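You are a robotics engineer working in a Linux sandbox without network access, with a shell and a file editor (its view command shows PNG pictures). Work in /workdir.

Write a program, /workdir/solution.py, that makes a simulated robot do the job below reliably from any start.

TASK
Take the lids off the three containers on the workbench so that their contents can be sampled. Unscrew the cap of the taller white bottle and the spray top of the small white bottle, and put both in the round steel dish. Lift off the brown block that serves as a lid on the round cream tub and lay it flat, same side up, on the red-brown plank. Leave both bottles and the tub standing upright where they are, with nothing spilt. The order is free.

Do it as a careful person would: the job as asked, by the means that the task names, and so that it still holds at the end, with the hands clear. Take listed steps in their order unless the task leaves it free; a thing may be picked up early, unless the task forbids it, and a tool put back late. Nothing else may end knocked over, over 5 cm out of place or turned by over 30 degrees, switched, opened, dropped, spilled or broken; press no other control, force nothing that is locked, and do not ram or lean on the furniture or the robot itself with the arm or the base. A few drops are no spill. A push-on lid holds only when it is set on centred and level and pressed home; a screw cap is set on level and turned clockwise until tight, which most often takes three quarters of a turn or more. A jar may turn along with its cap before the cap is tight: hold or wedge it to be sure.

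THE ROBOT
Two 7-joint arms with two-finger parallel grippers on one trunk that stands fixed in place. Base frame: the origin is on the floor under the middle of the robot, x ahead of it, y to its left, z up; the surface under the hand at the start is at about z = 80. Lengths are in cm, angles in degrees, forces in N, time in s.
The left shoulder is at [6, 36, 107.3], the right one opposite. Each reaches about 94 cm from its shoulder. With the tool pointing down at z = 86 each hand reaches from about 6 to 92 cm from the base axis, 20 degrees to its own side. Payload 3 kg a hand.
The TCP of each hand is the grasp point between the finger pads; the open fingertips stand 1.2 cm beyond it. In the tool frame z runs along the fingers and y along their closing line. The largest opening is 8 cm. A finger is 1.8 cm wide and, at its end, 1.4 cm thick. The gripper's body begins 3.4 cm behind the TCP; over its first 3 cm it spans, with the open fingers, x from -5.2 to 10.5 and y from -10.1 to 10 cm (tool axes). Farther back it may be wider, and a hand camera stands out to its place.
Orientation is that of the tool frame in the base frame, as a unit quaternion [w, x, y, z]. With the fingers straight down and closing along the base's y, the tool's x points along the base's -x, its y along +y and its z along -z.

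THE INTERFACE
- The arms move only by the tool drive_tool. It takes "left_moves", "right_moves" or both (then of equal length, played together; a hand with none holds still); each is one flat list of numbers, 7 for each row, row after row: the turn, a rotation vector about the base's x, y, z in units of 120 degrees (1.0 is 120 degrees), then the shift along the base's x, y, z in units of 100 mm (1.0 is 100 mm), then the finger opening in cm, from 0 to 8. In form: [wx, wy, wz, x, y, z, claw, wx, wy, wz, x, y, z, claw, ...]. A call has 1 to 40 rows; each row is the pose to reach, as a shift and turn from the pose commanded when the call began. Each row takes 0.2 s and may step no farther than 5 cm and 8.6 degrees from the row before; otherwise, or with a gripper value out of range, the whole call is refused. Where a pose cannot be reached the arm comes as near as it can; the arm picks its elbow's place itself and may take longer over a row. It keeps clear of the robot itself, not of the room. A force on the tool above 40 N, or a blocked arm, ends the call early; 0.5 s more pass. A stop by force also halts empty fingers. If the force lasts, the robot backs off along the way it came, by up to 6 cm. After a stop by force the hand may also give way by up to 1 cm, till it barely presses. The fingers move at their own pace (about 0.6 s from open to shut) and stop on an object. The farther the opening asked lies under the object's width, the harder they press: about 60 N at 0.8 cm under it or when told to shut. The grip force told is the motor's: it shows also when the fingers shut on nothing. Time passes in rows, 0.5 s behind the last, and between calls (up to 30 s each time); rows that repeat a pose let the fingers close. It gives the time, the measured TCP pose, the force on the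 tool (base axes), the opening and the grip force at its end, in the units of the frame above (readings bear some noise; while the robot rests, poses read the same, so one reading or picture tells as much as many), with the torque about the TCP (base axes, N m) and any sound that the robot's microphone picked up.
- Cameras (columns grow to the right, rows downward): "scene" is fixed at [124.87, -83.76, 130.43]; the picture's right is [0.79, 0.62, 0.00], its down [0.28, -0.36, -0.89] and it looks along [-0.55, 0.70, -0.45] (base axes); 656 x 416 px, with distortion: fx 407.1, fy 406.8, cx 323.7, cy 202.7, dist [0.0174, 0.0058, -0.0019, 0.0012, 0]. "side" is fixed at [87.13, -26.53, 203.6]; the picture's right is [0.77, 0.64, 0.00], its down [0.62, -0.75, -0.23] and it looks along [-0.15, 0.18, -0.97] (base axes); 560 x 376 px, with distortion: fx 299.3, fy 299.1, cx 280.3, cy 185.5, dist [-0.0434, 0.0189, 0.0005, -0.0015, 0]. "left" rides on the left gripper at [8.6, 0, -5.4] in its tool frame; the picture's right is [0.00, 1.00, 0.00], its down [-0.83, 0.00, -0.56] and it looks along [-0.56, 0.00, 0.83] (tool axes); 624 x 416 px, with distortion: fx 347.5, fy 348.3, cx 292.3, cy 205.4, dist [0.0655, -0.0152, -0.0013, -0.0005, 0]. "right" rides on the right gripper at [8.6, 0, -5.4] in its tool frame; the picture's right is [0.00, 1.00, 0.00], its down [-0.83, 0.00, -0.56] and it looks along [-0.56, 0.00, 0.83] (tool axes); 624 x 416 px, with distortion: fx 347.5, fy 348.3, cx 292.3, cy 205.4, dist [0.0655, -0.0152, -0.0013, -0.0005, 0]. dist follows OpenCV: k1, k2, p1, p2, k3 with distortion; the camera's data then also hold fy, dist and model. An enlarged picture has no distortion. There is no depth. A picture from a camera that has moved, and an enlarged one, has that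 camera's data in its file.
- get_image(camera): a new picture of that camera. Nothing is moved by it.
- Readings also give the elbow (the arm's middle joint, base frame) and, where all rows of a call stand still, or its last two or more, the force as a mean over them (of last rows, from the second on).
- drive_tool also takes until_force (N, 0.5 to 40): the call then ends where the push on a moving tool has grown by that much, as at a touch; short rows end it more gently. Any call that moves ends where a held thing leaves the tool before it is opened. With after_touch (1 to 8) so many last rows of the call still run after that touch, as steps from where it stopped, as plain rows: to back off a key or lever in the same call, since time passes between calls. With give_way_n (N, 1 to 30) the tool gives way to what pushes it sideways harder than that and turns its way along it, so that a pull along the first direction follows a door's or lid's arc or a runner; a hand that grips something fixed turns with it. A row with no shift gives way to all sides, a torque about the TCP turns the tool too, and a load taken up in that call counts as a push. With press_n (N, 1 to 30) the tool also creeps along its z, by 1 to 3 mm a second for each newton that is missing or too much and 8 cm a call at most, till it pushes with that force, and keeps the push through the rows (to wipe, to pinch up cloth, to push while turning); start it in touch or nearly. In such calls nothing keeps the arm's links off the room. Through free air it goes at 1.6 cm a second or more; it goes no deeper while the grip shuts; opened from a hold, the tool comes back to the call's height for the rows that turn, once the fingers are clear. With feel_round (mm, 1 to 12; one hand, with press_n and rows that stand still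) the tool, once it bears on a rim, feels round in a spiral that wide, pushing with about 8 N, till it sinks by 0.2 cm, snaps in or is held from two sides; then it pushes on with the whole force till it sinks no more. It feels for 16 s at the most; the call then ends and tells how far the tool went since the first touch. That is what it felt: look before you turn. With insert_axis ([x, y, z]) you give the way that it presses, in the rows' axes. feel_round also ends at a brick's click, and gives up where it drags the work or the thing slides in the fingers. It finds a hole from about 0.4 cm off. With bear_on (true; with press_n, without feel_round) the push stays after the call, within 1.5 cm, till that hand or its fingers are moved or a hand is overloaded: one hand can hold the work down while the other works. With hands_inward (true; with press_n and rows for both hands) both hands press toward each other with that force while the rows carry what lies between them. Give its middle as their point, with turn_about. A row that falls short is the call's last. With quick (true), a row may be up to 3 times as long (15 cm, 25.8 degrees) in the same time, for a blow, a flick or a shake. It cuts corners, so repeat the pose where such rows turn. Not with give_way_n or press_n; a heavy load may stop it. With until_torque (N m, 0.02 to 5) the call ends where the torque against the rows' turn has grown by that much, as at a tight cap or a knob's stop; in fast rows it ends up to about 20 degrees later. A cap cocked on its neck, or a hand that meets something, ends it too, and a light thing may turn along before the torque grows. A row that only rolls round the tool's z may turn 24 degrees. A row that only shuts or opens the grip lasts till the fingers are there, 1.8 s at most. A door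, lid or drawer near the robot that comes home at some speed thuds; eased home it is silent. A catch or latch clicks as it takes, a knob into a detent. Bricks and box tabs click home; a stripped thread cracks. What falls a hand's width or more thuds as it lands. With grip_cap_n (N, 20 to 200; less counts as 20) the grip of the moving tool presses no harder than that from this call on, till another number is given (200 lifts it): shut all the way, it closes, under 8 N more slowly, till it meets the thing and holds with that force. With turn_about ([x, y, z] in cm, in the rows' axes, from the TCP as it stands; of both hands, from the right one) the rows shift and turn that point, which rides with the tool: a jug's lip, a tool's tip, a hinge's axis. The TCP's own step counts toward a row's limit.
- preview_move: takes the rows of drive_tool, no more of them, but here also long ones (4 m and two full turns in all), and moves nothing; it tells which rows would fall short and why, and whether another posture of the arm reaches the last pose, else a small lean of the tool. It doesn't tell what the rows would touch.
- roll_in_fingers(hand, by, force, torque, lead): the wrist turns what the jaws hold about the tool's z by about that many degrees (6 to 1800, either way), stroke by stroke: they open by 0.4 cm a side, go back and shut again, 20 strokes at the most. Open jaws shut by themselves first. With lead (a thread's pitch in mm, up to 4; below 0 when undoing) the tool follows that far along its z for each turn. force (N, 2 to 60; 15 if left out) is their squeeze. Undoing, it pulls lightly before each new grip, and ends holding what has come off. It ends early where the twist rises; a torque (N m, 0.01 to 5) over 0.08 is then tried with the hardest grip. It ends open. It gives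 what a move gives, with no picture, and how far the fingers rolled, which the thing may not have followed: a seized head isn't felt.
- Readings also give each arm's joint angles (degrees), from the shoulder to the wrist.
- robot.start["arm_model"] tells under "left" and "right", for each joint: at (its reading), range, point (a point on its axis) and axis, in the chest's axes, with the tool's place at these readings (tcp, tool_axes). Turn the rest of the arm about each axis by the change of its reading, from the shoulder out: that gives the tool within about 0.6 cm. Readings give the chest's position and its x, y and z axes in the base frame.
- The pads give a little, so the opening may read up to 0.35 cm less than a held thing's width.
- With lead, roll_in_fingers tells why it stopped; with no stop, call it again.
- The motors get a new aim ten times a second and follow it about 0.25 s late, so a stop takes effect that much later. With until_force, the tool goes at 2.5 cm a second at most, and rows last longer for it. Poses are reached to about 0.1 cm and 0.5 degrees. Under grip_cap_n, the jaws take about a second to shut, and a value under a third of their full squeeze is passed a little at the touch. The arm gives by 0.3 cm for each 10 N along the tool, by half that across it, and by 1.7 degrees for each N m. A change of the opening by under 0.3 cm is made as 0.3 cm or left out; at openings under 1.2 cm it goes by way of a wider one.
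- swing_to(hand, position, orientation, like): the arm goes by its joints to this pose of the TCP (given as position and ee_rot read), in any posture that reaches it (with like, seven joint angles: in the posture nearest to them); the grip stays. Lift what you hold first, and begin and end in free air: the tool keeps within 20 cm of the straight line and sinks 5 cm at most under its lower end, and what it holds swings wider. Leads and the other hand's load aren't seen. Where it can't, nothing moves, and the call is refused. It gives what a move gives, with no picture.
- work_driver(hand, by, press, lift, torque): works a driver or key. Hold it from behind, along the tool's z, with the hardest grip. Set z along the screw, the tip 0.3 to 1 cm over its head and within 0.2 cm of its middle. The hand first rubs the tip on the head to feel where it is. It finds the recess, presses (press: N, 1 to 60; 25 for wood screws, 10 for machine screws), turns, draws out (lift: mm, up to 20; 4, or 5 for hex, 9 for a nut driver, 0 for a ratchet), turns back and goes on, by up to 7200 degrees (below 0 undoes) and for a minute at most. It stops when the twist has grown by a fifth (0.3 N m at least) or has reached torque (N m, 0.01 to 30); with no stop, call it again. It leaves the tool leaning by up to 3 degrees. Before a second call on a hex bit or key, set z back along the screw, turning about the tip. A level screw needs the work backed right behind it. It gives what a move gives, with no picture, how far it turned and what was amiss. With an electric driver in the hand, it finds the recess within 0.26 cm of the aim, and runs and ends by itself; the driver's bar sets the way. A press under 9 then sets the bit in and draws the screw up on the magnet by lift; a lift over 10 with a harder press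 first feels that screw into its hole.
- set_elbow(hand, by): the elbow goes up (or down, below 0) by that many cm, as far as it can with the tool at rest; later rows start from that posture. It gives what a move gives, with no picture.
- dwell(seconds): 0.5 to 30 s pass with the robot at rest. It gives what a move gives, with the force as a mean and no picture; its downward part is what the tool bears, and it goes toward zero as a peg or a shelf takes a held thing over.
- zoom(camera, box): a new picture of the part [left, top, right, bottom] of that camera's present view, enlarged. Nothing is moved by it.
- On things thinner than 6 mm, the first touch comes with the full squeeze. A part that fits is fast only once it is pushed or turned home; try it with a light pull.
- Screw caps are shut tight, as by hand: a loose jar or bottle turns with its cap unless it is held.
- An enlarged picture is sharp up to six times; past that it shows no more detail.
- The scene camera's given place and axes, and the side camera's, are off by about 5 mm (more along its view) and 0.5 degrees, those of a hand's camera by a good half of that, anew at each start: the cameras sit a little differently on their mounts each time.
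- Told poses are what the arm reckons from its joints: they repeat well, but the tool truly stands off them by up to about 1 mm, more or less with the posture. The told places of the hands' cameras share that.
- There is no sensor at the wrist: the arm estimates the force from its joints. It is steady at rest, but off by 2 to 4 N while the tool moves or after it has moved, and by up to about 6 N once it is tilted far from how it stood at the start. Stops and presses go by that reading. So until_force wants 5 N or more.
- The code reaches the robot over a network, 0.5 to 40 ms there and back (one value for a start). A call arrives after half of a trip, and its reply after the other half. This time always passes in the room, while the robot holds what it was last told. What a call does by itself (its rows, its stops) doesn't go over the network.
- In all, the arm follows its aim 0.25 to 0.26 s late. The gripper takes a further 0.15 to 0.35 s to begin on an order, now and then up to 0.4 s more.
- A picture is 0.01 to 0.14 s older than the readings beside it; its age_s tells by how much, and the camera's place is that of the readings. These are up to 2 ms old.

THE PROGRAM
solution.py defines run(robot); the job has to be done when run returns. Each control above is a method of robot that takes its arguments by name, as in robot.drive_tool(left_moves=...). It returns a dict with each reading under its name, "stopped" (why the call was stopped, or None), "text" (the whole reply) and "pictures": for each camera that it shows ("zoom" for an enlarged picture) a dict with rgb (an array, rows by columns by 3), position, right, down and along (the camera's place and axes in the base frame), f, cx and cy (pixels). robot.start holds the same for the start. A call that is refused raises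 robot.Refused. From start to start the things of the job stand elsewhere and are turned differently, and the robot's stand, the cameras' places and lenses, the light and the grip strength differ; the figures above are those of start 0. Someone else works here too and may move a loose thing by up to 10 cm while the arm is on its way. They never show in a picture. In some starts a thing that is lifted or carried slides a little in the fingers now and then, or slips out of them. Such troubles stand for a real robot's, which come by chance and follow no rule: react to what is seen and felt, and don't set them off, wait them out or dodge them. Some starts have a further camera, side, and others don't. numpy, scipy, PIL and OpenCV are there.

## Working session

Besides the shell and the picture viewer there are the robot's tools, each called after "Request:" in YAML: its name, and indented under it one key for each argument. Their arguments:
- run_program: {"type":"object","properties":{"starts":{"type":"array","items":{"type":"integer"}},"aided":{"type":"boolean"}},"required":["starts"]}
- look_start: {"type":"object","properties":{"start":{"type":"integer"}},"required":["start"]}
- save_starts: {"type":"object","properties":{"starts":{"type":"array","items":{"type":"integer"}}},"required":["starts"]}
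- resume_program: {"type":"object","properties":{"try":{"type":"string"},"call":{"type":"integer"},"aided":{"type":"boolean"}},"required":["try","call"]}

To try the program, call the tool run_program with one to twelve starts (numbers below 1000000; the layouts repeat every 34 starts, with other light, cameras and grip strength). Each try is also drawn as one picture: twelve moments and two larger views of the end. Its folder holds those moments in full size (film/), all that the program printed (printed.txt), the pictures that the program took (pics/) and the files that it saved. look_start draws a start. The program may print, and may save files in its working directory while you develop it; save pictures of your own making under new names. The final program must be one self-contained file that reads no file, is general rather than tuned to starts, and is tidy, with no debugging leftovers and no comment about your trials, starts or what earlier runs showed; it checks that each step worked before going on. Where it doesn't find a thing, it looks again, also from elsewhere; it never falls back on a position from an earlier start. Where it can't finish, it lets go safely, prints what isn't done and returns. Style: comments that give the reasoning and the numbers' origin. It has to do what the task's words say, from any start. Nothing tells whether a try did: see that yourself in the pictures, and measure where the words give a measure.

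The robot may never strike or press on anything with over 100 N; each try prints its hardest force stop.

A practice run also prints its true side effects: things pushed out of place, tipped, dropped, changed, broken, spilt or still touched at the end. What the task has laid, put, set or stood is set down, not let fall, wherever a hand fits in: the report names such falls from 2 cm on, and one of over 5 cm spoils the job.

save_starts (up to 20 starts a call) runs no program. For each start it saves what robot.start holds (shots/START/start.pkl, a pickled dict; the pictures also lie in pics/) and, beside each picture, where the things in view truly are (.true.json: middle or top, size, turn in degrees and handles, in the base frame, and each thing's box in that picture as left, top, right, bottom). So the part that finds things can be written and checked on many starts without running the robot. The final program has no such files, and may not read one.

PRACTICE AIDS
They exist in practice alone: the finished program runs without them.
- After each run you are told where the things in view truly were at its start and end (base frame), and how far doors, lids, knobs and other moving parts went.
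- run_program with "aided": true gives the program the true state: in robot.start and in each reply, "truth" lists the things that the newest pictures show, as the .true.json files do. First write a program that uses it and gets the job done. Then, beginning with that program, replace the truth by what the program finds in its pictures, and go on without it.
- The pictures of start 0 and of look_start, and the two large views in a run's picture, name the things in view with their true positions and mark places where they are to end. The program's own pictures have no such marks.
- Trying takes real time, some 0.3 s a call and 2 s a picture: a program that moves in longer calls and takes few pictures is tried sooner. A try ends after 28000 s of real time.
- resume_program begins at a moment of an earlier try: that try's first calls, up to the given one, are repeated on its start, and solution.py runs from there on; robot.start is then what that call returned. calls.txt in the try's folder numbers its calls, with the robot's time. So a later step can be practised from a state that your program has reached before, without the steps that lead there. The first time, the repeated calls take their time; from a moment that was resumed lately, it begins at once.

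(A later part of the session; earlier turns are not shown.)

```bash
cd /workdir; mkdir -p dev; cat > dev/tab.py <<'E'
import json,pickle,glob,numpy as np
names=['refill bottle','small spray bottle','steel parts dish','screw tub','sanding block','hardwood plank','bottle cap','sprayer collar','spray button']
D={}
for s in range(40):
    T={}
    for f in glob.glob(f'shots/{s}/pics/*.true.json'):
        for t in json.load(open(f))['things']: T[t['name']]=t
    D[s]=T
    st=pickle.load(open(f'shots/{s}/start.pkl','rb'))
    print(s,list(st['pictures']),st['left_position'],st['right_position'],st['chest position'], st['pictures']['scene']['position'], set(T)-set(names), set(names)-set(T))
for n in names:
    print(n)
    for s in range(36):
        t=D[s].get(n)
        if t: print('  ',s,t['centre'],t.get('size'),t.get('yaw'),t.get('foot_top_z'))
E
python3 dev/tab.py
```

```text
0 ['scene', 'right', 'left', 'side'] [49.9, 37.73, 113.89] [54.26, -17.12, 112.01] [-0.01, 0.01, 107.31] [124.87 -83.76 130.43] set() set()
1 ['scene', 'right', 'left', 'side'] [52.57, 19.41, 114.26] [61.79, -26.03, 110.91] [0.0, -0.0, 107.31] [149.81 -28.08 121.81] set() set()
2 ['scene', 'right', 'left', 'side'] [58.96, 20.65, 108.92] [56.52, -18.81, 109.16] [-0.0, 0.01, 107.3] [ 96.9  123.78 147.34] set() set()
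3 ['scene', 'right', 'left', 'side'] [48.15, 23.71, 109.81] [66.71, -14.82, 110.2] [-0.01, 0.01, 107.29] [ 17.84 -75.48 143.7 ] set() set()
4 ['scene', 'right', 'left', 'side'] [48.61, 31.9, 109.22] [58.77, -19.72, 112.7] [-0.0, 0.0, 107.3] [ 22.66 -81.97 133.11] set() set()
5 ['scene', 'right', 'left', 'side'] [54.53, 32.12, 109.3] [53.14, -15.8, 109.68] [-0.02, -0.01, 107.29] [157.   -38.42 122.27] set() set()
6 ['scene', 'right', 'left', 'side'] [57.54, 23.64, 116.13] [57.82, -27.7, 108.85] [-0.0, -0.01, 107.31] [  7.85 102.39 118.43] set() set()
7 ['scene', 'right', 'left', 'side'] [43.6, 30.25, 116.73] [68.17, -15.47, 115.74] [0.02, 0.01, 107.29] [139.92 -32.55 141.19] set() set()
8 ['scene', 'right', 'left', 'side'] [45.44, 23.91, 111.02] [48.58, -17.55, 114.2] [0.0, -0.01, 107.31] [ 78.71  99.95 123.36] set() set()
9 ['scene', 'right', 'left', 'side'] [47.32, 36.17, 112.83] [40.68, -5.64, 110.45] [-0.02, 0.01, 107.3] [ 94.42 112.49 143.24] set() set()
10 ['scene', 'right', 'left', 'side'] [44.3, 32.77, 114.43] [65.66, -16.53, 109.33] [0.01, -0.0, 107.31] [104.41  93.56 130.01] set() set()
11 ['scene', 'right', 'left', 'side'] [58.27, 35.98, 110.33] [61.51, -13.8, 108.82] [-0.0, -0.0, 107.3] [144.48 -51.33 137.89] set() set()
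12 ['scene', 'right', 'left', 'side'] [56.95, 29.72, 112.02] [63.51, -27.0, 115.34] [0.0, 0.0, 107.31] [ 13.09 -79.5  129.44] set() set()
13 ['scene', 'right', 'left', 'side'] [55.06, 20.11, 114.97] [53.89, -18.36, 111.04] [-0.01, 0.0, 107.29] [ 28.84  80.18 133.67] set() set()
14 ['scene', 'right', 'left', 'side'] [61.75, 20.11, 117.33] [52.22, -29.56, 111.05] [0.0, -0.01, 107.3] [  8.77  85.41 117.25] set() set()
15 ['scene', 'right', 'left', 'side'] [46.72, 23.31, 111.78] [60.78, -24.09, 113.38] [0.02, -0.01, 107.3] [ 69.39  95.86 133.84] set() set()
16 ['scene', 'right', 'left', 'side'] [55.04, 20.36, 110.45] [47.98, -23.82, 117.07] [-0.02, -0.0, 107.29] [136.5  -61.26 141.05] set() set()
17 ['scene', 'right', 'left', 'side'] [57.95, 33.78, 117.39] [65.62, -21.5, 117.34] [-0.02, -0.01, 107.3] [ 33.01  93.43 121.45] set() set()
18 ['scene', 'right', 'left', 'side'] [44.63, 26.93, 117.63] [56.41, -17.9, 115.58] [-0.01, 0.0, 107.29] [111.92 104.3  124.56] set() set()
19 ['scene', 'right', 'left', 'side'] [49.73, 35.23, 117.69] [62.4, -19.38, 116.87] [-0.0, 0.01, 107.29] [161.24 -16.06 134.9 ] set() set()
20 ['scene', 'right', 'left', 'side'] [55.76, 24.94, 111.15] [53.67, -25.33, 113.35] [-0.0, -0.01, 107.31] [124.18 -69.41 124.16] set() set()
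21 ['scene', 'right', 'left', 'side'] [59.28, 28.85, 112.0] [63.79, -28.39, 112.42] [-0.0, 0.02, 107.31] [ 17.92 101.85 129.26] set() set()
22 ['scene', 'right', 'left', 'side'] [47.47, 27.37, 109.19] [59.75, -28.93, 118.43] [0.01, 0.0, 107.3] [ 14.72 -85.43 134.65] set() set()
23 ['scene', 'right', 'left', 'side'] [48.15, 25.97, 109.49] [56.09, -24.47, 113.03] [-0.02, -0.02, 107.28] [133.    77.94 131.61] set() set()
24 ['scene', 'right', 'left', 'side'] [51.36, 35.88, 113.88] [48.81, -18.84, 117.33] [0.01, 0.01, 107.3] [104.08 -76.93 138.36] set() set()
25 ['scene', 'right', 'left', 'side'] [47.15, 26.43, 118.71] [60.46, -18.17, 111.82] [-0.0, 0.02, 107.31] [116.35 100.56 117.06] set() set()
26 ['scene', 'right', 'left', 'side'] [49.64, 21.65, 114.89] [61.92, -31.37, 114.46] [0.0, 0.03, 107.3] [ 93.65  87.81 121.05] set() set()
27 ['scene', 'right', 'left', 'side'] [60.95, 27.32, 115.6] [64.87, -23.77, 109.03] [0.01, 0.01, 107.3] [101.27 147.59 144.61] set() set()
28 ['scene', 'right', 'left', 'side'] [54.97, 25.66, 114.05] [61.83, -14.7, 117.11] [0.02, 0.01, 107.29] [ 97.13 -73.1  128.68] set() set()
29 ['scene', 'right', 'left', 'side'] [62.87, 19.82, 112.34] [47.33, -22.44, 114.88] [-0.01, 0.01, 107.29] [115.12 -80.2  121.64] set() set()
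30 ['scene', 'right', 'left', 'side'] [57.68, 37.6, 112.56] [65.72, -13.28, 109.38] [-0.01, -0.0, 107.29] [160.43 -12.15 128.94] set() set()
31 ['scene', 'right', 'left', 'side'] [53.24, 31.04, 113.38] [59.57, -22.35, 110.17] [-0.0, -0.01, 107.31] [ 97.56  92.41 136.29] set() set()
32 ['scene', 'right', 'left', 'side'] [57.98, 32.36, 116.26] [54.32, -16.7, 108.32] [-0.01, 0.0, 107.31] [112.59 -79.73 123.91] set() set()
33 ['scene', 'right', 'left', 'side'] [56.6, 23.98, 118.26] [50.51, -24.73, 114.2] [0.0, 0.02, 107.31] [162.04  12.13 137.4 ] set() set()
34 ['scene', 'right', 'left', 'side'] [50.38, 33.64, 118.35] [53.51, -16.92, 113.72] [-0.02, 0.01, 107.3] [ 11.17  92.16 135.13] set() set()
35 ['scene', 'right', 'left', 'side'] [57.71, 15.59, 109.19] [45.33, -26.74, 118.79] [-0.01, -0.0, 107.29] [ -2.91 -82.69 133.51] set() set()
36 ['scene', 'right', 'left', 'side'] [62.05, 26.55, 117.29] [58.15, -27.1, 110.96] [0.0, 0.01, 107.29] [ 13.3   90.23 132.3 ] set() set()
37 ['scene', 'right', 'left', 'side'] [53.86, 24.23, 109.72] [52.49, -12.99, 114.39] [0.01, -0.01, 107.29] [ 87.71 118.91 139.79] set() set()
38 ['scene', 'right', 'left', 'side'] [45.43, 27.2, 107.92] [64.71, -18.74, 117.78] [0.01, 0.0, 107.3] [116.71 -79.87 132.73] set() set()
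39 ['scene', 'right', 'left', 'side'] [59.63, 34.3, 109.0] [56.28, -17.78, 111.38] [-0.02, 0.0, 107.3] [ 53.29 108.66 125.35] set() set()
refill bottle
   0 [74.5, 32.3, 87.4] [4.9, 4.9, 14.8] -115.0 [80.0, 94.8]
   1 [60.5, -1.2, 87.4] [4.9, 4.9, 14.8] -170.0 [80.0, 94.8]
   2 [63.1, 11.1, 87.4] [4.9, 4.9, 14.8] -127.0 [80.0, 94.8]
   3 [55.1, 7.4, 87.4] [4.9, 4.9, 14.8] -105.0 [80.0, 94.8]
   4 [53.4, 17.4, 87.4] [4.9, 4.9, 14.8] 94.0 [80.0, 94.8]
   5 [75.1, 18.7, 87.4] [4.9, 4.9, 14.8] 111.0 [80.0, 94.8]
   6 [64.6, 19.6, 87.4] [4.9, 4.9, 14.8] -130.0 [80.0, 94.8]
   7 [75.5, 29.1, 87.4] [4.9, 4.9, 14.8] 39.0 [80.0, 94.8]
   8 [65.7, 11.7, 87.4] [4.9, 4.9, 14.8] -113.0 [80.0, 94.8]
   9 [70.8, 18.5, 87.4] [4.9, 4.9, 14.8] 68.0 [80.0, 94.8]
   10 [61.2, 35.8, 87.4] [4.9, 4.9, 14.8] -82.0 [80.0, 94.8]
   11 [70.6, 33.9, 87.4] [4.9, 4.9, 14.8] 164.0 [80.0, 94.8]
   12 [55.3, 9.6, 87.4] [4.9, 4.9, 14.8] -83.0 [80.0, 94.8]
   13 [76.8, 13.2, 87.4] [4.9, 4.9, 14.8] -84.0 [80.0, 94.8]
   14 [57.8, 2.2, 87.4] [4.9, 4.9, 14.8] 146.0 [80.0, 94.8]
   15 [59.9, 6.5, 87.4] [4.9, 4.9, 14.8] -76.0 [80.0, 94.8]
   16 [63.1, 7.2, 87.4] [4.9, 4.9, 14.8] 54.0 [80.0, 94.8]
   17 [65.2, 21.1, 87.4] [4.9, 4.9, 14.8] 112.0 [80.0, 94.8]
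   18 [66.1, 23.9, 87.4] [4.9, 4.9, 14.8] 117.0 [80.0, 94.8]
   19 [65.9, 17.6, 87.4] [4.9, 4.9, 14.8] -9.0 [80.0, 94.8]
   20 [55.4, 14.0, 87.4] [4.9, 4.9, 14.8] -77.0 [80.0, 94.8]
   21 [49.1, 17.6, 87.4] [4.9, 4.9, 14.8] 29.0 [80.0, 94.8]
   22 [72.3, 10.9, 87.4] [4.9, 4.9, 14.8] -88.0 [80.0, 94.8]
   23 [64.7, -0.6, 87.4] [4.9, 4.9, 14.8] -112.0 [80.0, 94.8]
   24 [72.0, 27.0, 87.4] [4.9, 4.9, 14.8] 94.0 [80.0, 94.8]
   25 [55.6, 12.5, 87.4] [4.9, 4.9, 14.8] 31.0 [80.0, 94.8]
   26 [60.3, 20.8, 87.4] [4.9, 4.9, 14.8] 11.0 [80.0, 94.8]
   27 [56.3, 3.1, 87.4] [4.9, 4.9, 14.8] 80.0 [80.0, 94.8]
   28 [63.0, 11.6, 87.4] [4.9, 4.9, 14.8] -33.0 [80.0, 94.8]
   29 [65.3, 5.8, 87.4] [4.9, 4.9, 14.8] -137.0 [80.0, 94.8]
   30 [53.9, 25.5, 87.4] [4.9, 4.9, 14.8] 155.0 [80.0, 94.8]
   31 [60.3, 27.4, 87.4] [4.9, 4.9, 14.8] 5.0 [80.0, 94.8]
   32 [60.6, 4.0, 87.4] [4.9, 4.9, 14.8] 134.0 [80.0, 94.8]
   33 [53.4, -1.9, 87.4] [4.9, 4.9, 14.8] 122.0 [80.0, 94.8]
   34 [74.5, 32.3, 87.4] [4.9, 4.9, 14.8] -115.0 [80.0, 94.8]
   35 [60.5, -1.2, 87.4] [4.9, 4.9, 14.8] -170.0 [80.0, 94.8]
small spray bottle
   0 [66.4, 24.0, 85.1] [3.8, 3.8, 10.2] -83.0 [80.0, 90.2]
   1 [71.1, 16.6, 85.1] [3.8, 3.8, 10.2] -42.0 [80.0, 90.2]
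   2 [73.6, 17.3, 85.1] [3.8, 3.8, 10.2] 164.0 [80.0, 90.2]
   3 [68.6, 24.7, 85.1] [3.8, 3.8, 10.2] 91.0 [80.0, 90.2]
   4 [59.2, 25.5, 85.1] [3.8, 3.8, 10.2] 46.0 [80.0, 90.2]
   5 [75.2, 37.5, 85.1] [3.8, 3.8, 10.2] 163.0 [80.0, 90.2]
   6 [59.2, 8.1, 85.1] [3.8, 3.8, 10.2] -56.0 [80.0, 90.2]
   7 [58.9, 36.2, 85.1] [3.8, 3.8, 10.2] 75.0 [80.0, 90.2]
   8 [65.5, 25.0, 85.1] [3.8, 3.8, 10.2] 166.0 [80.0, 90.2]
   9 [51.6, 28.0, 85.1] [3.8, 3.8, 10.2] 32.0 [80.0, 90.2]
   10 [59.7, 12.4, 85.1] [3.8, 3.8, 10.2] -110.0 [80.0, 90.2]
   11 [69.0, 12.0, 85.1] [3.8, 3.8, 10.2] -77.0 [80.0, 90.2]
   12 [70.7, 13.1, 85.1] [3.8, 3.8, 10.2] -144.0 [80.0, 90.2]
   13 [69.1, 7.5, 85.1] [3.8, 3.8, 10.2] 12.0 [80.0, 90.2]
   14 [56.1, 16.8, 85.1] [3.8, 3.8, 10.2] -119.0 [80.0, 90.2]
   15 [66.1, 19.7, 85.1] [3.8, 3.8, 10.2] -66.0 [80.0, 90.2]
   16 [77.2, 15.6, 85.1] [3.8, 3.8, 10.2] 8.0 [80.0, 90.2]
   17 [55.7, 26.3, 85.1] [3.8, 3.8, 10.2] -27.0 [80.0, 90.2]
   18 [49.7, 23.5, 85.1] [3.8, 3.8, 10.2] -78.0 [80.0, 90.2]
   19 [68.8, 29.6, 85.1] [3.8, 3.8, 10.2] -76.0 [80.0, 90.2]
   20 [65.7, 10.5, 85.1] [3.8, 3.8, 10.2] 119.0 [80.0, 90.2]
   21 [71.7, 20.8, 85.1] [3.8, 3.8, 10.2] -11.0 [80.0, 90.2]
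   22 [58.3, 18.1, 85.1] [3.8, 3.8, 10.2] 99.0 [80.0, 90.2]
   23 [77.4, 16.7, 85.1] [3.8, 3.8, 10.2] -56.0 [80.0, 90.2]
   24 [72.2, 12.4, 85.1] [3.8, 3.8, 10.2] -77.0 [80.0, 90.2]
   25 [62.8, 27.2, 85.1] [3.8, 3.8, 10.2] -28.0 [80.0, 90.2]
   26 [67.1, 2.8, 85.1] [3.8, 3.8, 10.2] -42.0 [80.0, 90.2]
   27 [56.0, 28.8, 85.1] [3.8, 3.8, 10.2] 107.0 [80.0, 90.2]
   28 [55.5, 22.2, 85.1] [3.8, 3.8, 10.2] -159.0 [80.0, 90.2]
   29 [72.6, 10.6, 85.1] [3.8, 3.8, 10.2] 171.0 [80.0, 90.2]
   30 [67.1, 31.6, 85.1] [3.8, 3.8, 10.2] 9.0 [80.0, 90.2]
   31 [81.3, 13.4, 85.1] [3.8, 3.8, 10.2] 27.0 [80.0, 90.2]
   32 [68.1, 16.0, 85.1] [3.8, 3.8, 10.2] 11.0 [80.0, 90.2]
   33 [64.8, 25.6, 85.1] [3.8, 3.8, 10.2] 72.0 [80.0, 90.2]
   34 [66.4, 24.0, 85.1] [3.8, 3.8, 10.2] -83.0 [80.0, 90.2]
   35 [71.1, 16.6, 85.1] [3.8, 3.8, 10.2] -42.0 [80.0, 90.2]
steel parts dish
   0 [60.4, 53.2, 81.9] [14.0, 13.6, 3.8] -151.0 [80.0, 83.8]
   1 [55.4, 33.0, 81.9] [14.0, 13.6, 3.8] -11.0 [80.0, 83.8]
   2 [66.7, 48.0, 81.9] [14.0, 13.6, 3.8] -84.0 [80.0, 83.8]
   3 [58.1, 66.7, 81.9] [14.0, 13.6, 3.8] -143.0 [80.0, 83.8]
   4 [76.4, 25.2, 81.9] [14.0, 13.6, 3.8] 134.0 [80.0, 83.8]
   5 [67.5, 52.6, 81.9] [14.0, 13.6, 3.8] -16.0 [80.0, 83.8]
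   6 [62.9, 57.3, 81.9] [14.0, 13.6, 3.8] 174.0 [80.0, 83.8]
   7 [74.0, 53.4, 81.9] [14.0, 13.6, 3.8] 173.0 [80.0, 83.8]
   8 [63.0, 41.5, 81.9] [14.0, 13.6, 3.8] 86.0 [80.0, 83.8]
   9 [68.7, 64.6, 81.9] [14.0, 13.6, 3.8] 123.0 [80.0, 83.8]
   10 [66.0, 54.2, 81.9] [14.0, 13.6, 3.8] 19.0 [80.0, 83.8]
   11 [68.4, 54.0, 81.9] [14.0, 13.6, 3.8] -140.0 [80.0, 83.8]
   12 [62.4, 27.2, 81.9] [14.0, 13.6, 3.8] -64.0 [80.0, 83.8]
   13 [59.8, 32.0, 81.9] [14.0, 13.6, 3.8] -1.0 [80.0, 83.8]
   14 [56.7, 37.4, 81.9] [14.0, 13.6, 3.8] 177.0 [80.0, 83.8]
   15 [65.7, 39.6, 81.9] [14.0, 13.6, 3.8] -170.0 [80.0, 83.8]
   16 [76.0, 52.2, 81.9] [14.0, 13.6, 3.8] -5.0 [80.0, 83.8]
   17 [71.4, 33.9, 81.9] [14.0, 13.6, 3.8] -89.0 [80.0, 83.8]
   18 [61.9, 64.0, 81.9] [14.0, 13.6, 3.8] 93.0 [80.0, 83.8]
   19 [59.4, 60.7, 81.9] [14.0, 13.6, 3.8] 111.0 [80.0, 83.8]
   20 [61.1, 57.6, 81.9] [14.0, 13.6, 3.8] 41.0 [80.0, 83.8]
   21 [66.8, 47.7, 81.9] [14.0, 13.6, 3.8] -120.0 [80.0, 83.8]
   22 [65.5, 35.1, 81.9] [14.0, 13.6, 3.8] 56.0 [80.0, 83.8]
   23 [69.0, 41.8, 81.9] [14.0, 13.6, 3.8] 178.0 [80.0, 83.8]
   24 [70.5, 45.5, 81.9] [14.0, 13.6, 3.8] -43.0 [80.0, 83.8]
   25 [60.9, 55.2, 81.9] [14.0, 13.6, 3.8] -160.0 [80.0, 83.8]
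   26 [65.8, 40.3, 81.9] [14.0, 13.6, 3.8] 4.0 [80.0, 83.8]
   27 [63.3, 57.8, 81.9] [14.0, 13.6, 3.8] -11.0 [80.0, 83.8]
   28 [59.8, 45.2, 81.9] [14.0, 13.6, 3.8] -168.0 [80.0, 83.8]
   29 [73.6, 47.0, 81.9] [14.0, 13.6, 3.8] -33.0 [80.0, 83.8]
   30 [67.6, 49.4, 81.9] [14.0, 13.6, 3.8] -7.0 [80.0, 83.8]
   31 [75.1, 44.3, 81.9] [14.0, 13.6, 3.8] -86.0 [80.0, 83.8]
   32 [58.8, 41.1, 81.9] [14.0, 13.6, 3.8] -21.0 [80.0, 83.8]
   33 [62.7, 44.9, 81.9] [14.0, 13.6, 3.8] 92.0 [80.0, 83.8]
   34 [60.4, 53.2, 81.9] [14.0, 13.6, 3.8] -151.0 [80.0, 83.8]
   35 [55.4, 33.0, 81.9] [14.0, 13.6, 3.8] -11.0 [80.0, 83.8]
screw tub
   0 [73.0, -5.0, 84.3] [7.6, 7.4, 8.5] 90.0 [80.0, 88.5]
   1 [68.0, -10.0, 84.3] [7.6, 7.4, 8.5] 90.0 [80.0, 88.5]
   2 [73.0, -10.0, 84.3] [7.6, 7.4, 8.5] 90.0 [80.0, 88.5]
   3 [68.0, 0.0, 84.3] [7.6, 7.4, 8.5] 90.0 [80.0, 88.5]
   4 [73.0, -5.0, 84.3] [7.6, 7.4, 8.5] 90.0 [80.0, 88.5]
   5 [78.0, 0.0, 84.3] [7.6, 7.4, 8.5] 90.0 [80.0, 88.5]
   6 [73.0, -5.0, 84.3] [7.6, 7.4, 8.5] 90.0 [80.0, 88.5]
   7 [78.0, -5.0, 84.3] [7.6, 7.4, 8.5] 90.0 [80.0, 88.5]
   8 [73.0, 0.0, 84.3] [7.6, 7.4, 8.5] 90.0 [80.0, 88.5]
   9 [68.0, 0.0, 84.3] [7.6, 7.4, 8.5] 90.0 [80.0, 88.5]
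   10 [73.0, 0.0, 84.3] [7.6, 7.4, 8.5] 90.0 [80.0, 88.5]
   11 [73.0, -5.0, 84.3] [7.6, 7.4, 8.5] 90.0 [80.0, 88.5]
   12 [73.0, -10.0, 84.3] [7.6, 7.4, 8.5] 90.0 [80.0, 88.5]
   13 [73.0, -10.0, 84.3] [7.6, 7.4, 8.5] 90.0 [80.0, 88.5]
   14 [73.0, -5.0, 84.3] [7.6, 7.4, 8.5] 90.0 [80.0, 88.5]
   15 [78.0, -5.0, 84.3] [7.6, 7.4, 8.5] 90.0 [80.0, 88.5]
   16 [78.0, -5.0, 84.3] [7.6, 7.4, 8.5] 90.0 [80.0, 88.5]
   17 [68.0, -5.0, 84.3] [7.6, 7.4, 8.5] 90.0 [80.0, 88.5]
   18 [68.0, 0.0, 84.3] [7.6, 7.4, 8.5] 90.0 [80.0, 88.5]
   19 [73.0, 0.0, 84.3] [7.6, 7.4, 8.5] 90.0 [80.0, 88.5]
   20 [68.0, -5.0, 84.3] [7.6, 7.4, 8.5] 90.0 [80.0, 88.5]
   21 [68.0, -10.0, 84.3] [7.6, 7.4, 8.5] 90.0 [80.0, 88.5]
   22 [73.0, -10.0, 84.3] [7.6, 7.4, 8.5] 90.0 [80.0, 88.5]
   23 [73.0, -10.0, 84.3] [7.6, 7.4, 8.5] 90.0 [80.0, 88.5]
   24 [73.0, -5.0, 84.3] [7.6, 7.4, 8.5] 90.0 [80.0, 88.5]
   25 [73.0, -5.0, 84.3] [7.6, 7.4, 8.5] 90.0 [80.0, 88.5]
   26 [68.0, -10.0, 84.3] [7.6, 7.4, 8.5] 90.0 [80.0, 88.5]
   27 [73.0, -10.0, 84.3] [7.6, 7.4, 8.5] 90.0 [80.0, 88.5]
   28 [73.0, -5.0, 84.3] [7.6, 7.4, 8.5] 90.0 [80.0, 88.5]
   29 [78.0, -10.0, 84.3] [7.6, 7.4, 8.5] 90.0 [80.0, 88.5]
   30 [73.0, -5.0, 84.3] [7.6, 7.4, 8.5] 90.0 [80.0, 88.5]
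   31 [78.0, -5.0, 84.3] [7.6, 7.4, 8.5] 90.0 [80.0, 88.5]
   32 [73.0, -5.0, 84.3] [7.6, 7.4, 8.5] 90.0 [80.0, 88.5]
   33 [73.0, -10.0, 84.3] [7.6, 7.4, 8.5] 90.0 [80.0, 88.5]
   34 [73.0, -5.0, 84.3] [7.6, 7.4, 8.5] 90.0 [80.0, 88.5]
   35 [68.0, -10.0, 84.3] [7.6, 7.4, 8.5] 90.0 [80.0, 88.5]
sanding block
   0 [73.0, -5.0, 90.0] [11.0, 6.2, 3.0] 90.0 [88.5, 91.5]
   1 [68.0, -10.0, 90.0] [11.0, 6.2, 3.0] 90.0 [88.5, 91.5]
   2 [73.0, -10.0, 90.0] [11.0, 6.2, 3.0] 90.0 [88.5, 91.5]
   3 [68.0, 0.0, 90.0] [11.0, 6.2, 3.0] 90.0 [88.5, 91.5]
   4 [73.0, -5.0, 90.0] [11.0, 6.2, 3.0] 90.0 [88.5, 91.5]
   5 [78.0, 0.0, 90.0] [11.0, 6.2, 3.0] 90.0 [88.5, 91.5]
   6 [73.0, -5.0, 90.0] [11.0, 6.2, 3.0] 90.0 [88.5, 91.5]
   7 [78.0, -5.0, 90.0] [11.0, 6.2, 3.0] 90.0 [88.5, 91.5]
   8 [73.0, 0.0, 90.0] [11.0, 6.2, 3.0] 90.0 [88.5, 91.5]
   9 [68.0, 0.0, 90.0] [11.0, 6.2, 3.0] 90.0 [88.5, 91.5]
   10 [73.0, 0.0, 90.0] [11.0, 6.2, 3.0] 90.0 [88.5, 91.5]
   11 [73.0, -5.0, 90.0] [11.0, 6.2, 3.0] 90.0 [88.5, 91.5]
   12 [73.0, -10.0, 90.0] [11.0, 6.2, 3.0] 90.0 [88.5, 91.5]
   13 [73.0, -10.0, 90.0] [11.0, 6.2, 3.0] 90.0 [88.5, 91.5]
   14 [73.0, -5.0, 90.0] [11.0, 6.2, 3.0] 90.0 [88.5, 91.5]
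   15 [78.0, -5.0, 90.0] [11.0, 6.2, 3.0] 90.0 [88.5, 91.5]
   16 [78.0, -5.0, 90.0] [11.0, 6.2, 3.0] 90.0 [88.5, 91.5]
   17 [68.0, -5.0, 90.0] [11.0, 6.2, 3.0] 90.0 [88.5, 91.5]
   18 [68.0, 0.0, 90.0] [11.0, 6.2, 3.0] 90.0 [88.5, 91.5]
   19 [73.0, 0.0, 90.0] [11.0, 6.2, 3.0] 90.0 [88.5, 91.5]
   20 [68.0, -5.0, 90.0] [11.0, 6.2, 3.0] 90.0 [88.5, 91.5]
   21 [68.0, -10.0, 90.0] [11.0, 6.2, 3.0] 90.0 [88.5, 91.5]
   22 [73.0, -10.0, 90.0] [11.0, 6.2, 3.0] 90.0 [88.5, 91.5]
   23 [73.0, -10.0, 90.0] [11.0, 6.2, 3.0] 90.0 [88.5, 91.5]
   24 [73.0, -5.0, 90.0] [11.0, 6.2, 3.0] 90.0 [88.5, 91.5]
   25 [73.0, -5.0, 90.0] [11.0, 6.2, 3.0] 90.0 [88.5, 91.5]
   26 [68.0, -10.0, 90.0] [11.0, 6.2, 3.0] 90.0 [88.5, 91.5]
   27 [73.0, -10.0, 90.0] [11.0, 6.2, 3.0] 90.0 [88.5, 91.5]
   28 [73.0, -5.0, 90.0] [11.0, 6.2, 3.0] 90.0 [88.5, 91.5]
   29 [78.0, -10.0, 90.0] [11.0, 6.2, 3.0] 90.0 [88.5, 91.5]
   30 [73.0, -5.0, 90.0] [11.0, 6.2, 3.0] 90.0 [88.5, 91.5]
   31 [78.0, -5.0, 90.0] [11.0, 6.2, 3.0] 90.0 [88.5, 91.5]
   32 [73.0, -5.0, 90.0] [11.0, 6.2, 3.0] 90.0 [88.5, 91.5]
   33 [73.0, -10.0, 90.0] [11.0, 6.2, 3.0] 90.0 [88.5, 91.5]
   34 [73.0, -5.0, 90.0] [11.0, 6.2, 3.0] 90.0 [88.5, 91.5]
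   35 [68.0, -10.0, 90.0] [11.0, 6.2, 3.0] 90.0 [88.5, 91.5]
hardwood plank
   0 [86.5, -34.0, 80.9] [38.0, 9.5, 1.8] 161.0 [80.0, 81.8]
   1 [61.4, -39.0, 80.9] [38.0, 9.5, 1.8] -84.0 [80.0, 81.8]
   2 [57.5, -40.9, 80.9] [38.0, 9.5, 1.8] 88.0 [80.0, 81.8]
   3 [67.6, -32.0, 80.9] [38.0, 9.5, 1.8] 174.0 [80.0, 81.8]
   4 [87.2, -24.1, 80.9] [38.0, 9.5, 1.8] -166.0 [80.0, 81.8]
   5 [67.5, -31.5, 80.9] [38.0, 9.5, 1.8] 127.0 [80.0, 81.8]
   6 [79.8, -32.4, 80.9] [38.0, 9.5, 1.8] 172.0 [80.0, 81.8]
   7 [63.6, -22.0, 80.9] [38.0, 9.5, 1.8] 82.0 [80.0, 81.8]
   8 [72.3, -31.6, 80.9] [38.0, 9.5, 1.8] 158.0 [80.0, 81.8]
   9 [65.7, -29.6, 80.9] [38.0, 9.5, 1.8] 161.0 [80.0, 81.8]
   10 [59.1, -11.9, 80.9] [38.0, 9.5, 1.8] -98.0 [80.0, 81.8]
   11 [66.9, -34.5, 80.9] [38.0, 9.5, 1.8] 99.0 [80.0, 81.8]
   12 [83.9, -30.3, 80.9] [38.0, 9.5, 1.8] -8.0 [80.0, 81.8]
   13 [89.2, -24.0, 80.9] [38.0, 9.5, 1.8] 3.0 [80.0, 81.8]
   14 [82.5, -40.8, 80.9] [38.0, 9.5, 1.8] -3.0 [80.0, 81.8]
   15 [77.8, -36.7, 80.9] [38.0, 9.5, 1.8] -71.0 [80.0, 81.8]
   16 [71.1, -34.5, 80.9] [38.0, 9.5, 1.8] -153.0 [80.0, 81.8]
   17 [76.0, -30.8, 80.9] [38.0, 9.5, 1.8] 4.0 [80.0, 81.8]
   18 [65.2, -33.9, 80.9] [38.0, 9.5, 1.8] 58.0 [80.0, 81.8]
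   19 [79.3, -21.9, 80.9] [38.0, 9.5, 1.8] -4.0 [80.0, 81.8]
   20 [59.2, -30.7, 80.9] [38.0, 9.5, 1.8] -137.0 [80.0, 81.8]
   21 [63.9, -47.2, 80.9] [38.0, 9.5, 1.8] 175.0 [80.0, 81.8]
   22 [87.8, -32.1, 80.9] [38.0, 9.5, 1.8] 143.0 [80.0, 81.8]
   23 [82.1, -20.1, 80.9] [38.0, 9.5, 1.8] -1.0 [80.0, 81.8]
   24 [91.2, -23.3, 80.9] [38.0, 9.5, 1.8] -4.0 [80.0, 81.8]
   25 [69.2, -32.8, 80.9] [38.0, 9.5, 1.8] -36.0 [80.0, 81.8]
   26 [63.0, -36.5, 80.9] [38.0, 9.5, 1.8] 103.0 [80.0, 81.8]
   27 [83.8, -33.9, 80.9] [38.0, 9.5, 1.8] -152.0 [80.0, 81.8]
   28 [78.3, -17.5, 80.9] [38.0, 9.5, 1.8] -179.0 [80.0, 81.8]
   29 [78.5, -26.9, 80.9] [38.0, 9.5, 1.8] 161.0 [80.0, 81.8]
   30 [73.7, -31.2, 80.9] [38.0, 9.5, 1.8] 170.0 [80.0, 81.8]
   31 [81.3, -37.5, 80.9] [38.0, 9.5, 1.8] 85.0 [80.0, 81.8]
   32 [82.0, -26.0, 80.9] [38.0, 9.5, 1.8] -171.0 [80.0, 81.8]
   33 [84.4, -23.0, 80.9] [38.0, 9.5, 1.8] 3.0 [80.0, 81.8]
   34 [86.5, -34.0, 80.9] [38.0, 9.5, 1.8] 161.0 [80.0, 81.8]
   35 [61.4, -39.0, 80.9] [38.0, 9.5, 1.8] -84.0 [80.0, 81.8]
bottle cap
   0 [74.5, 32.3, 94.3] [2.8, 2.8, 1.6] -115.0 [93.5, 95.1]
   1 [60.5, -1.2, 94.3] [2.8, 2.8, 1.6] -170.0 [93.5, 95.1]
   2 [63.1, 11.1, 94.3] [2.8, 2.8, 1.6] -127.0 [93.5, 95.1]
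   3 [55.1, 7.4, 94.3] [2.8, 2.8, 1.6] -105.0 [93.5, 95.1]
   4 [53.4, 17.4, 94.3] [2.8, 2.8, 1.6] 94.0 [93.5, 95.1]
   5 [75.1, 18.7, 94.3] [2.8, 2.8, 1.6] 111.0 [93.5, 95.1]
   6 [64.6, 19.6, 94.3] [2.8, 2.8, 1.6] -130.0 [93.5, 95.1]
   7 [75.5, 29.1, 94.3] [2.8, 2.8, 1.6] 39.0 [93.5, 95.1]
   8 [65.7, 11.7, 94.3] [2.8, 2.8, 1.6] -113.0 [93.5, 95.1]
   9 [70.8, 18.5, 94.3] [2.8, 2.8, 1.6] 68.0 [93.5, 95.1]
   10 [61.2, 35.8, 94.3] [2.8, 2.8, 1.6] -82.0 [93.5, 95.1]
   11 [70.6, 33.9, 94.3] [2.8, 2.8, 1.6] 164.0 [93.5, 95.1]
   12 [55.3, 9.6, 94.3] [2.8, 2.8, 1.6] -83.0 [93.5, 95.1]
   13 [76.8, 13.2, 94.3] [2.8, 2.8, 1.6] -84.0 [93.5, 95.1]
   14 [57.8, 2.2, 94.3] [2.8, 2.8, 1.6] 146.0 [93.5, 95.1]
   15 [59.9, 6.5, 94.3] [2.8, 2.8, 1.6] -76.0 [93.5, 95.1]
   16 [63.1, 7.2, 94.3] [2.8, 2.8, 1.6] 54.0 [93.5, 95.1]
   17 [65.2, 21.1, 94.3] [2.8, 2.8, 1.6] 112.0 [93.5, 95.1]
   18 [66.1, 23.9, 94.3] [2.8, 2.8, 1.6] 117.0 [93.5, 95.1]
   19 [65.9, 17.6, 94.3] [2.8, 2.8, 1.6] -9.0 [93.5, 95.1]
   20 [55.4, 14.0, 94.3] [2.8, 2.8, 1.6] -77.0 [93.5, 95.1]
   21 [49.1, 17.6, 94.3] [2.8, 2.8, 1.6] 29.0 [93.5, 95.1]
   22 [72.3, 10.9, 94.3] [2.8, 2.8, 1.6] -88.0 [93.5, 95.1]
   23 [64.7, -0.6, 94.3] [2.8, 2.8, 1.6] -112.0 [93.5, 95.1]
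   24 [72.0, 27.0, 94.3] [2.8, 2.8, 1.6] 94.0 [93.5, 95.1]
   25 [55.6, 12.5, 94.3] [2.8, 2.8, 1.6] 31.0 [93.5, 95.1]
   26 [60.3, 20.8, 94.3] [2.8, 2.8, 1.6] 11.0 [93.5, 95.1]
   27 [56.3, 3.1, 94.3] [2.8, 2.8, 1.6] 80.0 [93.5, 95.1]
   28 [63.0, 11.6, 94.3] [2.8, 2.8, 1.6] -33.0 [93.5, 95.1]
   29 [65.3, 5.8, 94.3] [2.8, 2.8, 1.6] -137.0 [93.5, 95.1]
   30 [53.9, 25.5, 94.3] [2.8, 2.8, 1.6] 155.0 [93.5, 95.1]
   31 [60.3, 27.4, 94.3] [2.8, 2.8, 1.6] 5.0 [93.5, 95.1]
   32 [60.6, 4.0, 94.3] [2.8, 2.8, 1.6] 134.0 [93.5, 95.1]
   33 [53.4, -1.9, 94.3] [2.8, 2.8, 1.6] 122.0 [93.5, 95.1]
   34 [74.5, 32.3, 94.3] [2.8, 2.8, 1.6] -115.0 [93.5, 95.1]
   35 [60.5, -1.2, 94.3] [2.8, 2.8, 1.6] -170.0 [93.5, 95.1]
sprayer collar
   0 [66.4, 24.0, 89.8] [2.4, 2.4, 1.4] -83.0 [89.1, 90.5]
   1 [71.1, 16.6, 89.8] [2.4, 2.4, 1.4] -42.0 [89.1, 90.5]
   2 [73.6, 17.3, 89.8] [2.4, 2.4, 1.4] 164.0 [89.1, 90.5]
   3 [68.6, 24.7, 89.8] [2.4, 2.4, 1.4] 91.0 [89.1, 90.5]
   4 [59.2, 25.5, 89.8] [2.4, 2.4, 1.4] 46.0 [89.1, 90.5]
   5 [75.2, 37.5, 89.8] [2.4, 2.4, 1.4] 163.0 [89.1, 90.5]
   6 [59.2, 8.1, 89.8] [2.4, 2.4, 1.4] -56.0 [89.1, 90.5]
   7 [58.9, 36.2, 89.8] [2.4, 2.4, 1.4] 75.0 [89.1, 90.5]
   8 [65.5, 25.0, 89.8] [2.4, 2.4, 1.4] 166.0 [89.1, 90.5]
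   9 [51.6, 28.0, 89.8] [2.4, 2.4, 1.4] 32.0 [89.1, 90.5]
   10 [59.7, 12.4, 89.8] [2.4, 2.4, 1.4] -110.0 [89.1, 90.5]
   11 [69.0, 12.0, 89.8] [2.4, 2.4, 1.4] -77.0 [89.1, 90.5]
   12 [70.7, 13.1, 89.8] [2.4, 2.4, 1.4] -144.0 [89.1, 90.5]
   13 [69.1, 7.5, 89.8] [2.4, 2.4, 1.4] 12.0 [89.1, 90.5]
   14 [56.1, 16.8, 89.8] [2.4, 2.4, 1.4] -119.0 [89.1, 90.5]
   15 [66.1, 19.7, 89.8] [2.4, 2.4, 1.4] -66.0 [89.1, 90.5]
   16 [77.2, 15.6, 89.8] [2.4, 2.4, 1.4] 8.0 [89.1, 90.5]
   17 [55.7, 26.3, 89.8] [2.4, 2.4, 1.4] -27.0 [89.1, 90.5]
   18 [49.7, 23.5, 89.8] [2.4, 2.4, 1.4] -78.0 [89.1, 90.5]
   19 [68.8, 29.6, 89.8] [2.4, 2.4, 1.4] -76.0 [89.1, 90.5]
   20 [65.7, 10.5, 89.8] [2.4, 2.4, 1.4] 119.0 [89.1, 90.5]
   21 [71.7, 20.8, 89.8] [2.4, 2.4, 1.4] -11.0 [89.1, 90.5]
   22 [58.3, 18.1, 89.8] [2.4, 2.4, 1.4] 100.0 [89.1, 90.5]
   23 [77.4, 16.7, 89.8] [2.4, 2.4, 1.4] -56.0 [89.1, 90.5]
   24 [72.2, 12.4, 89.8] [2.4, 2.4, 1.4] -77.0 [89.1, 90.5]
   25 [62.8, 27.2, 89.8] [2.4, 2.4, 1.4] -28.0 [89.1, 90.5]
   26 [67.1, 2.8, 89.8] [2.4, 2.4, 1.4] -42.0 [89.1, 90.5]
   27 [56.0, 28.8, 89.8] [2.4, 2.4, 1.4] 107.0 [89.1, 90.5]
   28 [55.5, 22.2, 89.8] [2.4, 2.4, 1.4] -159.0 [89.1, 90.5]
   29 [72.6, 10.6, 89.8] [2.4, 2.4, 1.4] 171.0 [89.1, 90.5]
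   30 [67.1, 31.6, 89.8] [2.4, 2.4, 1.4] 9.0 [89.1, 90.5]
   31 [81.3, 13.4, 89.8] [2.4, 2.4, 1.4] 27.0 [89.1, 90.5]
   32 [68.1, 16.0, 89.8] [2.4, 2.4, 1.4] 11.0 [89.1, 90.5]
   33 [64.8, 25.6, 89.8] [2.4, 2.4, 1.4] 72.0 [89.1, 90.5]
   34 [66.4, 24.0, 89.8] [2.4, 2.4, 1.4] -83.0 [89.1, 90.5]
   35 [71.1, 16.6, 89.8] [2.4, 2.4, 1.4] -42.0 [89.1, 90.5]
spray button
   0 [66.4, 24.0, 91.5] None None None
   1 [71.1, 16.6, 91.5] None None None
   2 [73.6, 17.3, 91.5] None None None
   3 [68.6, 24.7, 91.5] None None None
   4 [59.2, 25.5, 91.5] None None None
   5 [75.2, 37.5, 91.5] None None None
   6 [59.2, 8.1, 91.5] None None None
   7 [58.9, 36.2, 91.5] None None None
   8 [65.5, 25.0, 91.5] None None None
   9 [51.6, 28.0, 91.5] None None None
   10 [59.7, 12.4, 91.5] None None None
   11 [69.0, 12.0, 91.5] None None None
   12 [70.7, 13.1, 91.5] None None None
   13 [69.1, 7.5, 91.5] None None None
   14 [56.1, 16.8, 91.5] None None None
   15 [66.1, 19.7, 91.5] None None None
   16 [77.2, 15.6, 91.5] None None None
   17 [55.7, 26.3, 91.5] None None None
   18 [49.7, 23.5, 91.5] None None None
   19 [68.8, 29.6, 91.5] None None None
   20 [65.7, 10.5, 91.5] None None None
   21 [71.7, 20.8, 91.5] None None None
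   22 [58.3, 18.1, 91.5] None None None
   23 [77.4, 16.7, 91.5] None None None
   24 [72.2, 12.4, 91.5] None None None
   25 [62.8, 27.2, 91.5] None None None
   26 [67.1, 2.8, 91.5] None None None
   27 [56.0, 28.8, 91.5] None None None
   28 [55.5, 22.2, 91.5] None None None
   29 [72.6, 10.6, 91.5] None None None
   30 [67.1, 31.6, 91.5] None None None
   31 [81.3, 13.4, 91.5] None None None
   32 [68.1, 16.0, 91.5] None None None
   33 [64.8, 25.6, 91.5] None None None
   34 [66.4, 24.0, 91.5] None None None
   35 [71.1, 16.6, 91.5] None None None
```

```bash
cd /workdir; cat > dev/mont.py <<'E'
import sys,pickle,numpy as np,cv2
cam=sys.argv[1]; ss=[int(a) for a in sys.argv[2].split(',')]; nc=int(sys.argv[3])
ims=[]
for s in ss:
    st=pickle.load(open(f'shots/{s}/start.pkl','rb'))
    im=cv2.resize(st['pictures'][cam]['rgb'][:,:,::-1].copy(),(624,416))
    cv2.putText(im,str(s),(5,20),0,0.7,(0,255,0),2); ims.append(im)
while len(ims)%nc: ims.append(np.zeros_like(ims[0]))
cv2.imwrite('dev/m_%s.png'%cam,np.vstack([np.hstack(ims[i:i+nc]) for i in range(0,len(ims),nc)]))
E
python3 dev/mont.py scene 1,2,3,4,5,6,7,8,9 3;python3 dev/mont.py left 1,2,3,4,5,6,7,8,9 3; python3 dev/mont.py side 1,2,3,4,5,6,7,8,9 3
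```

```text
(no output)
```

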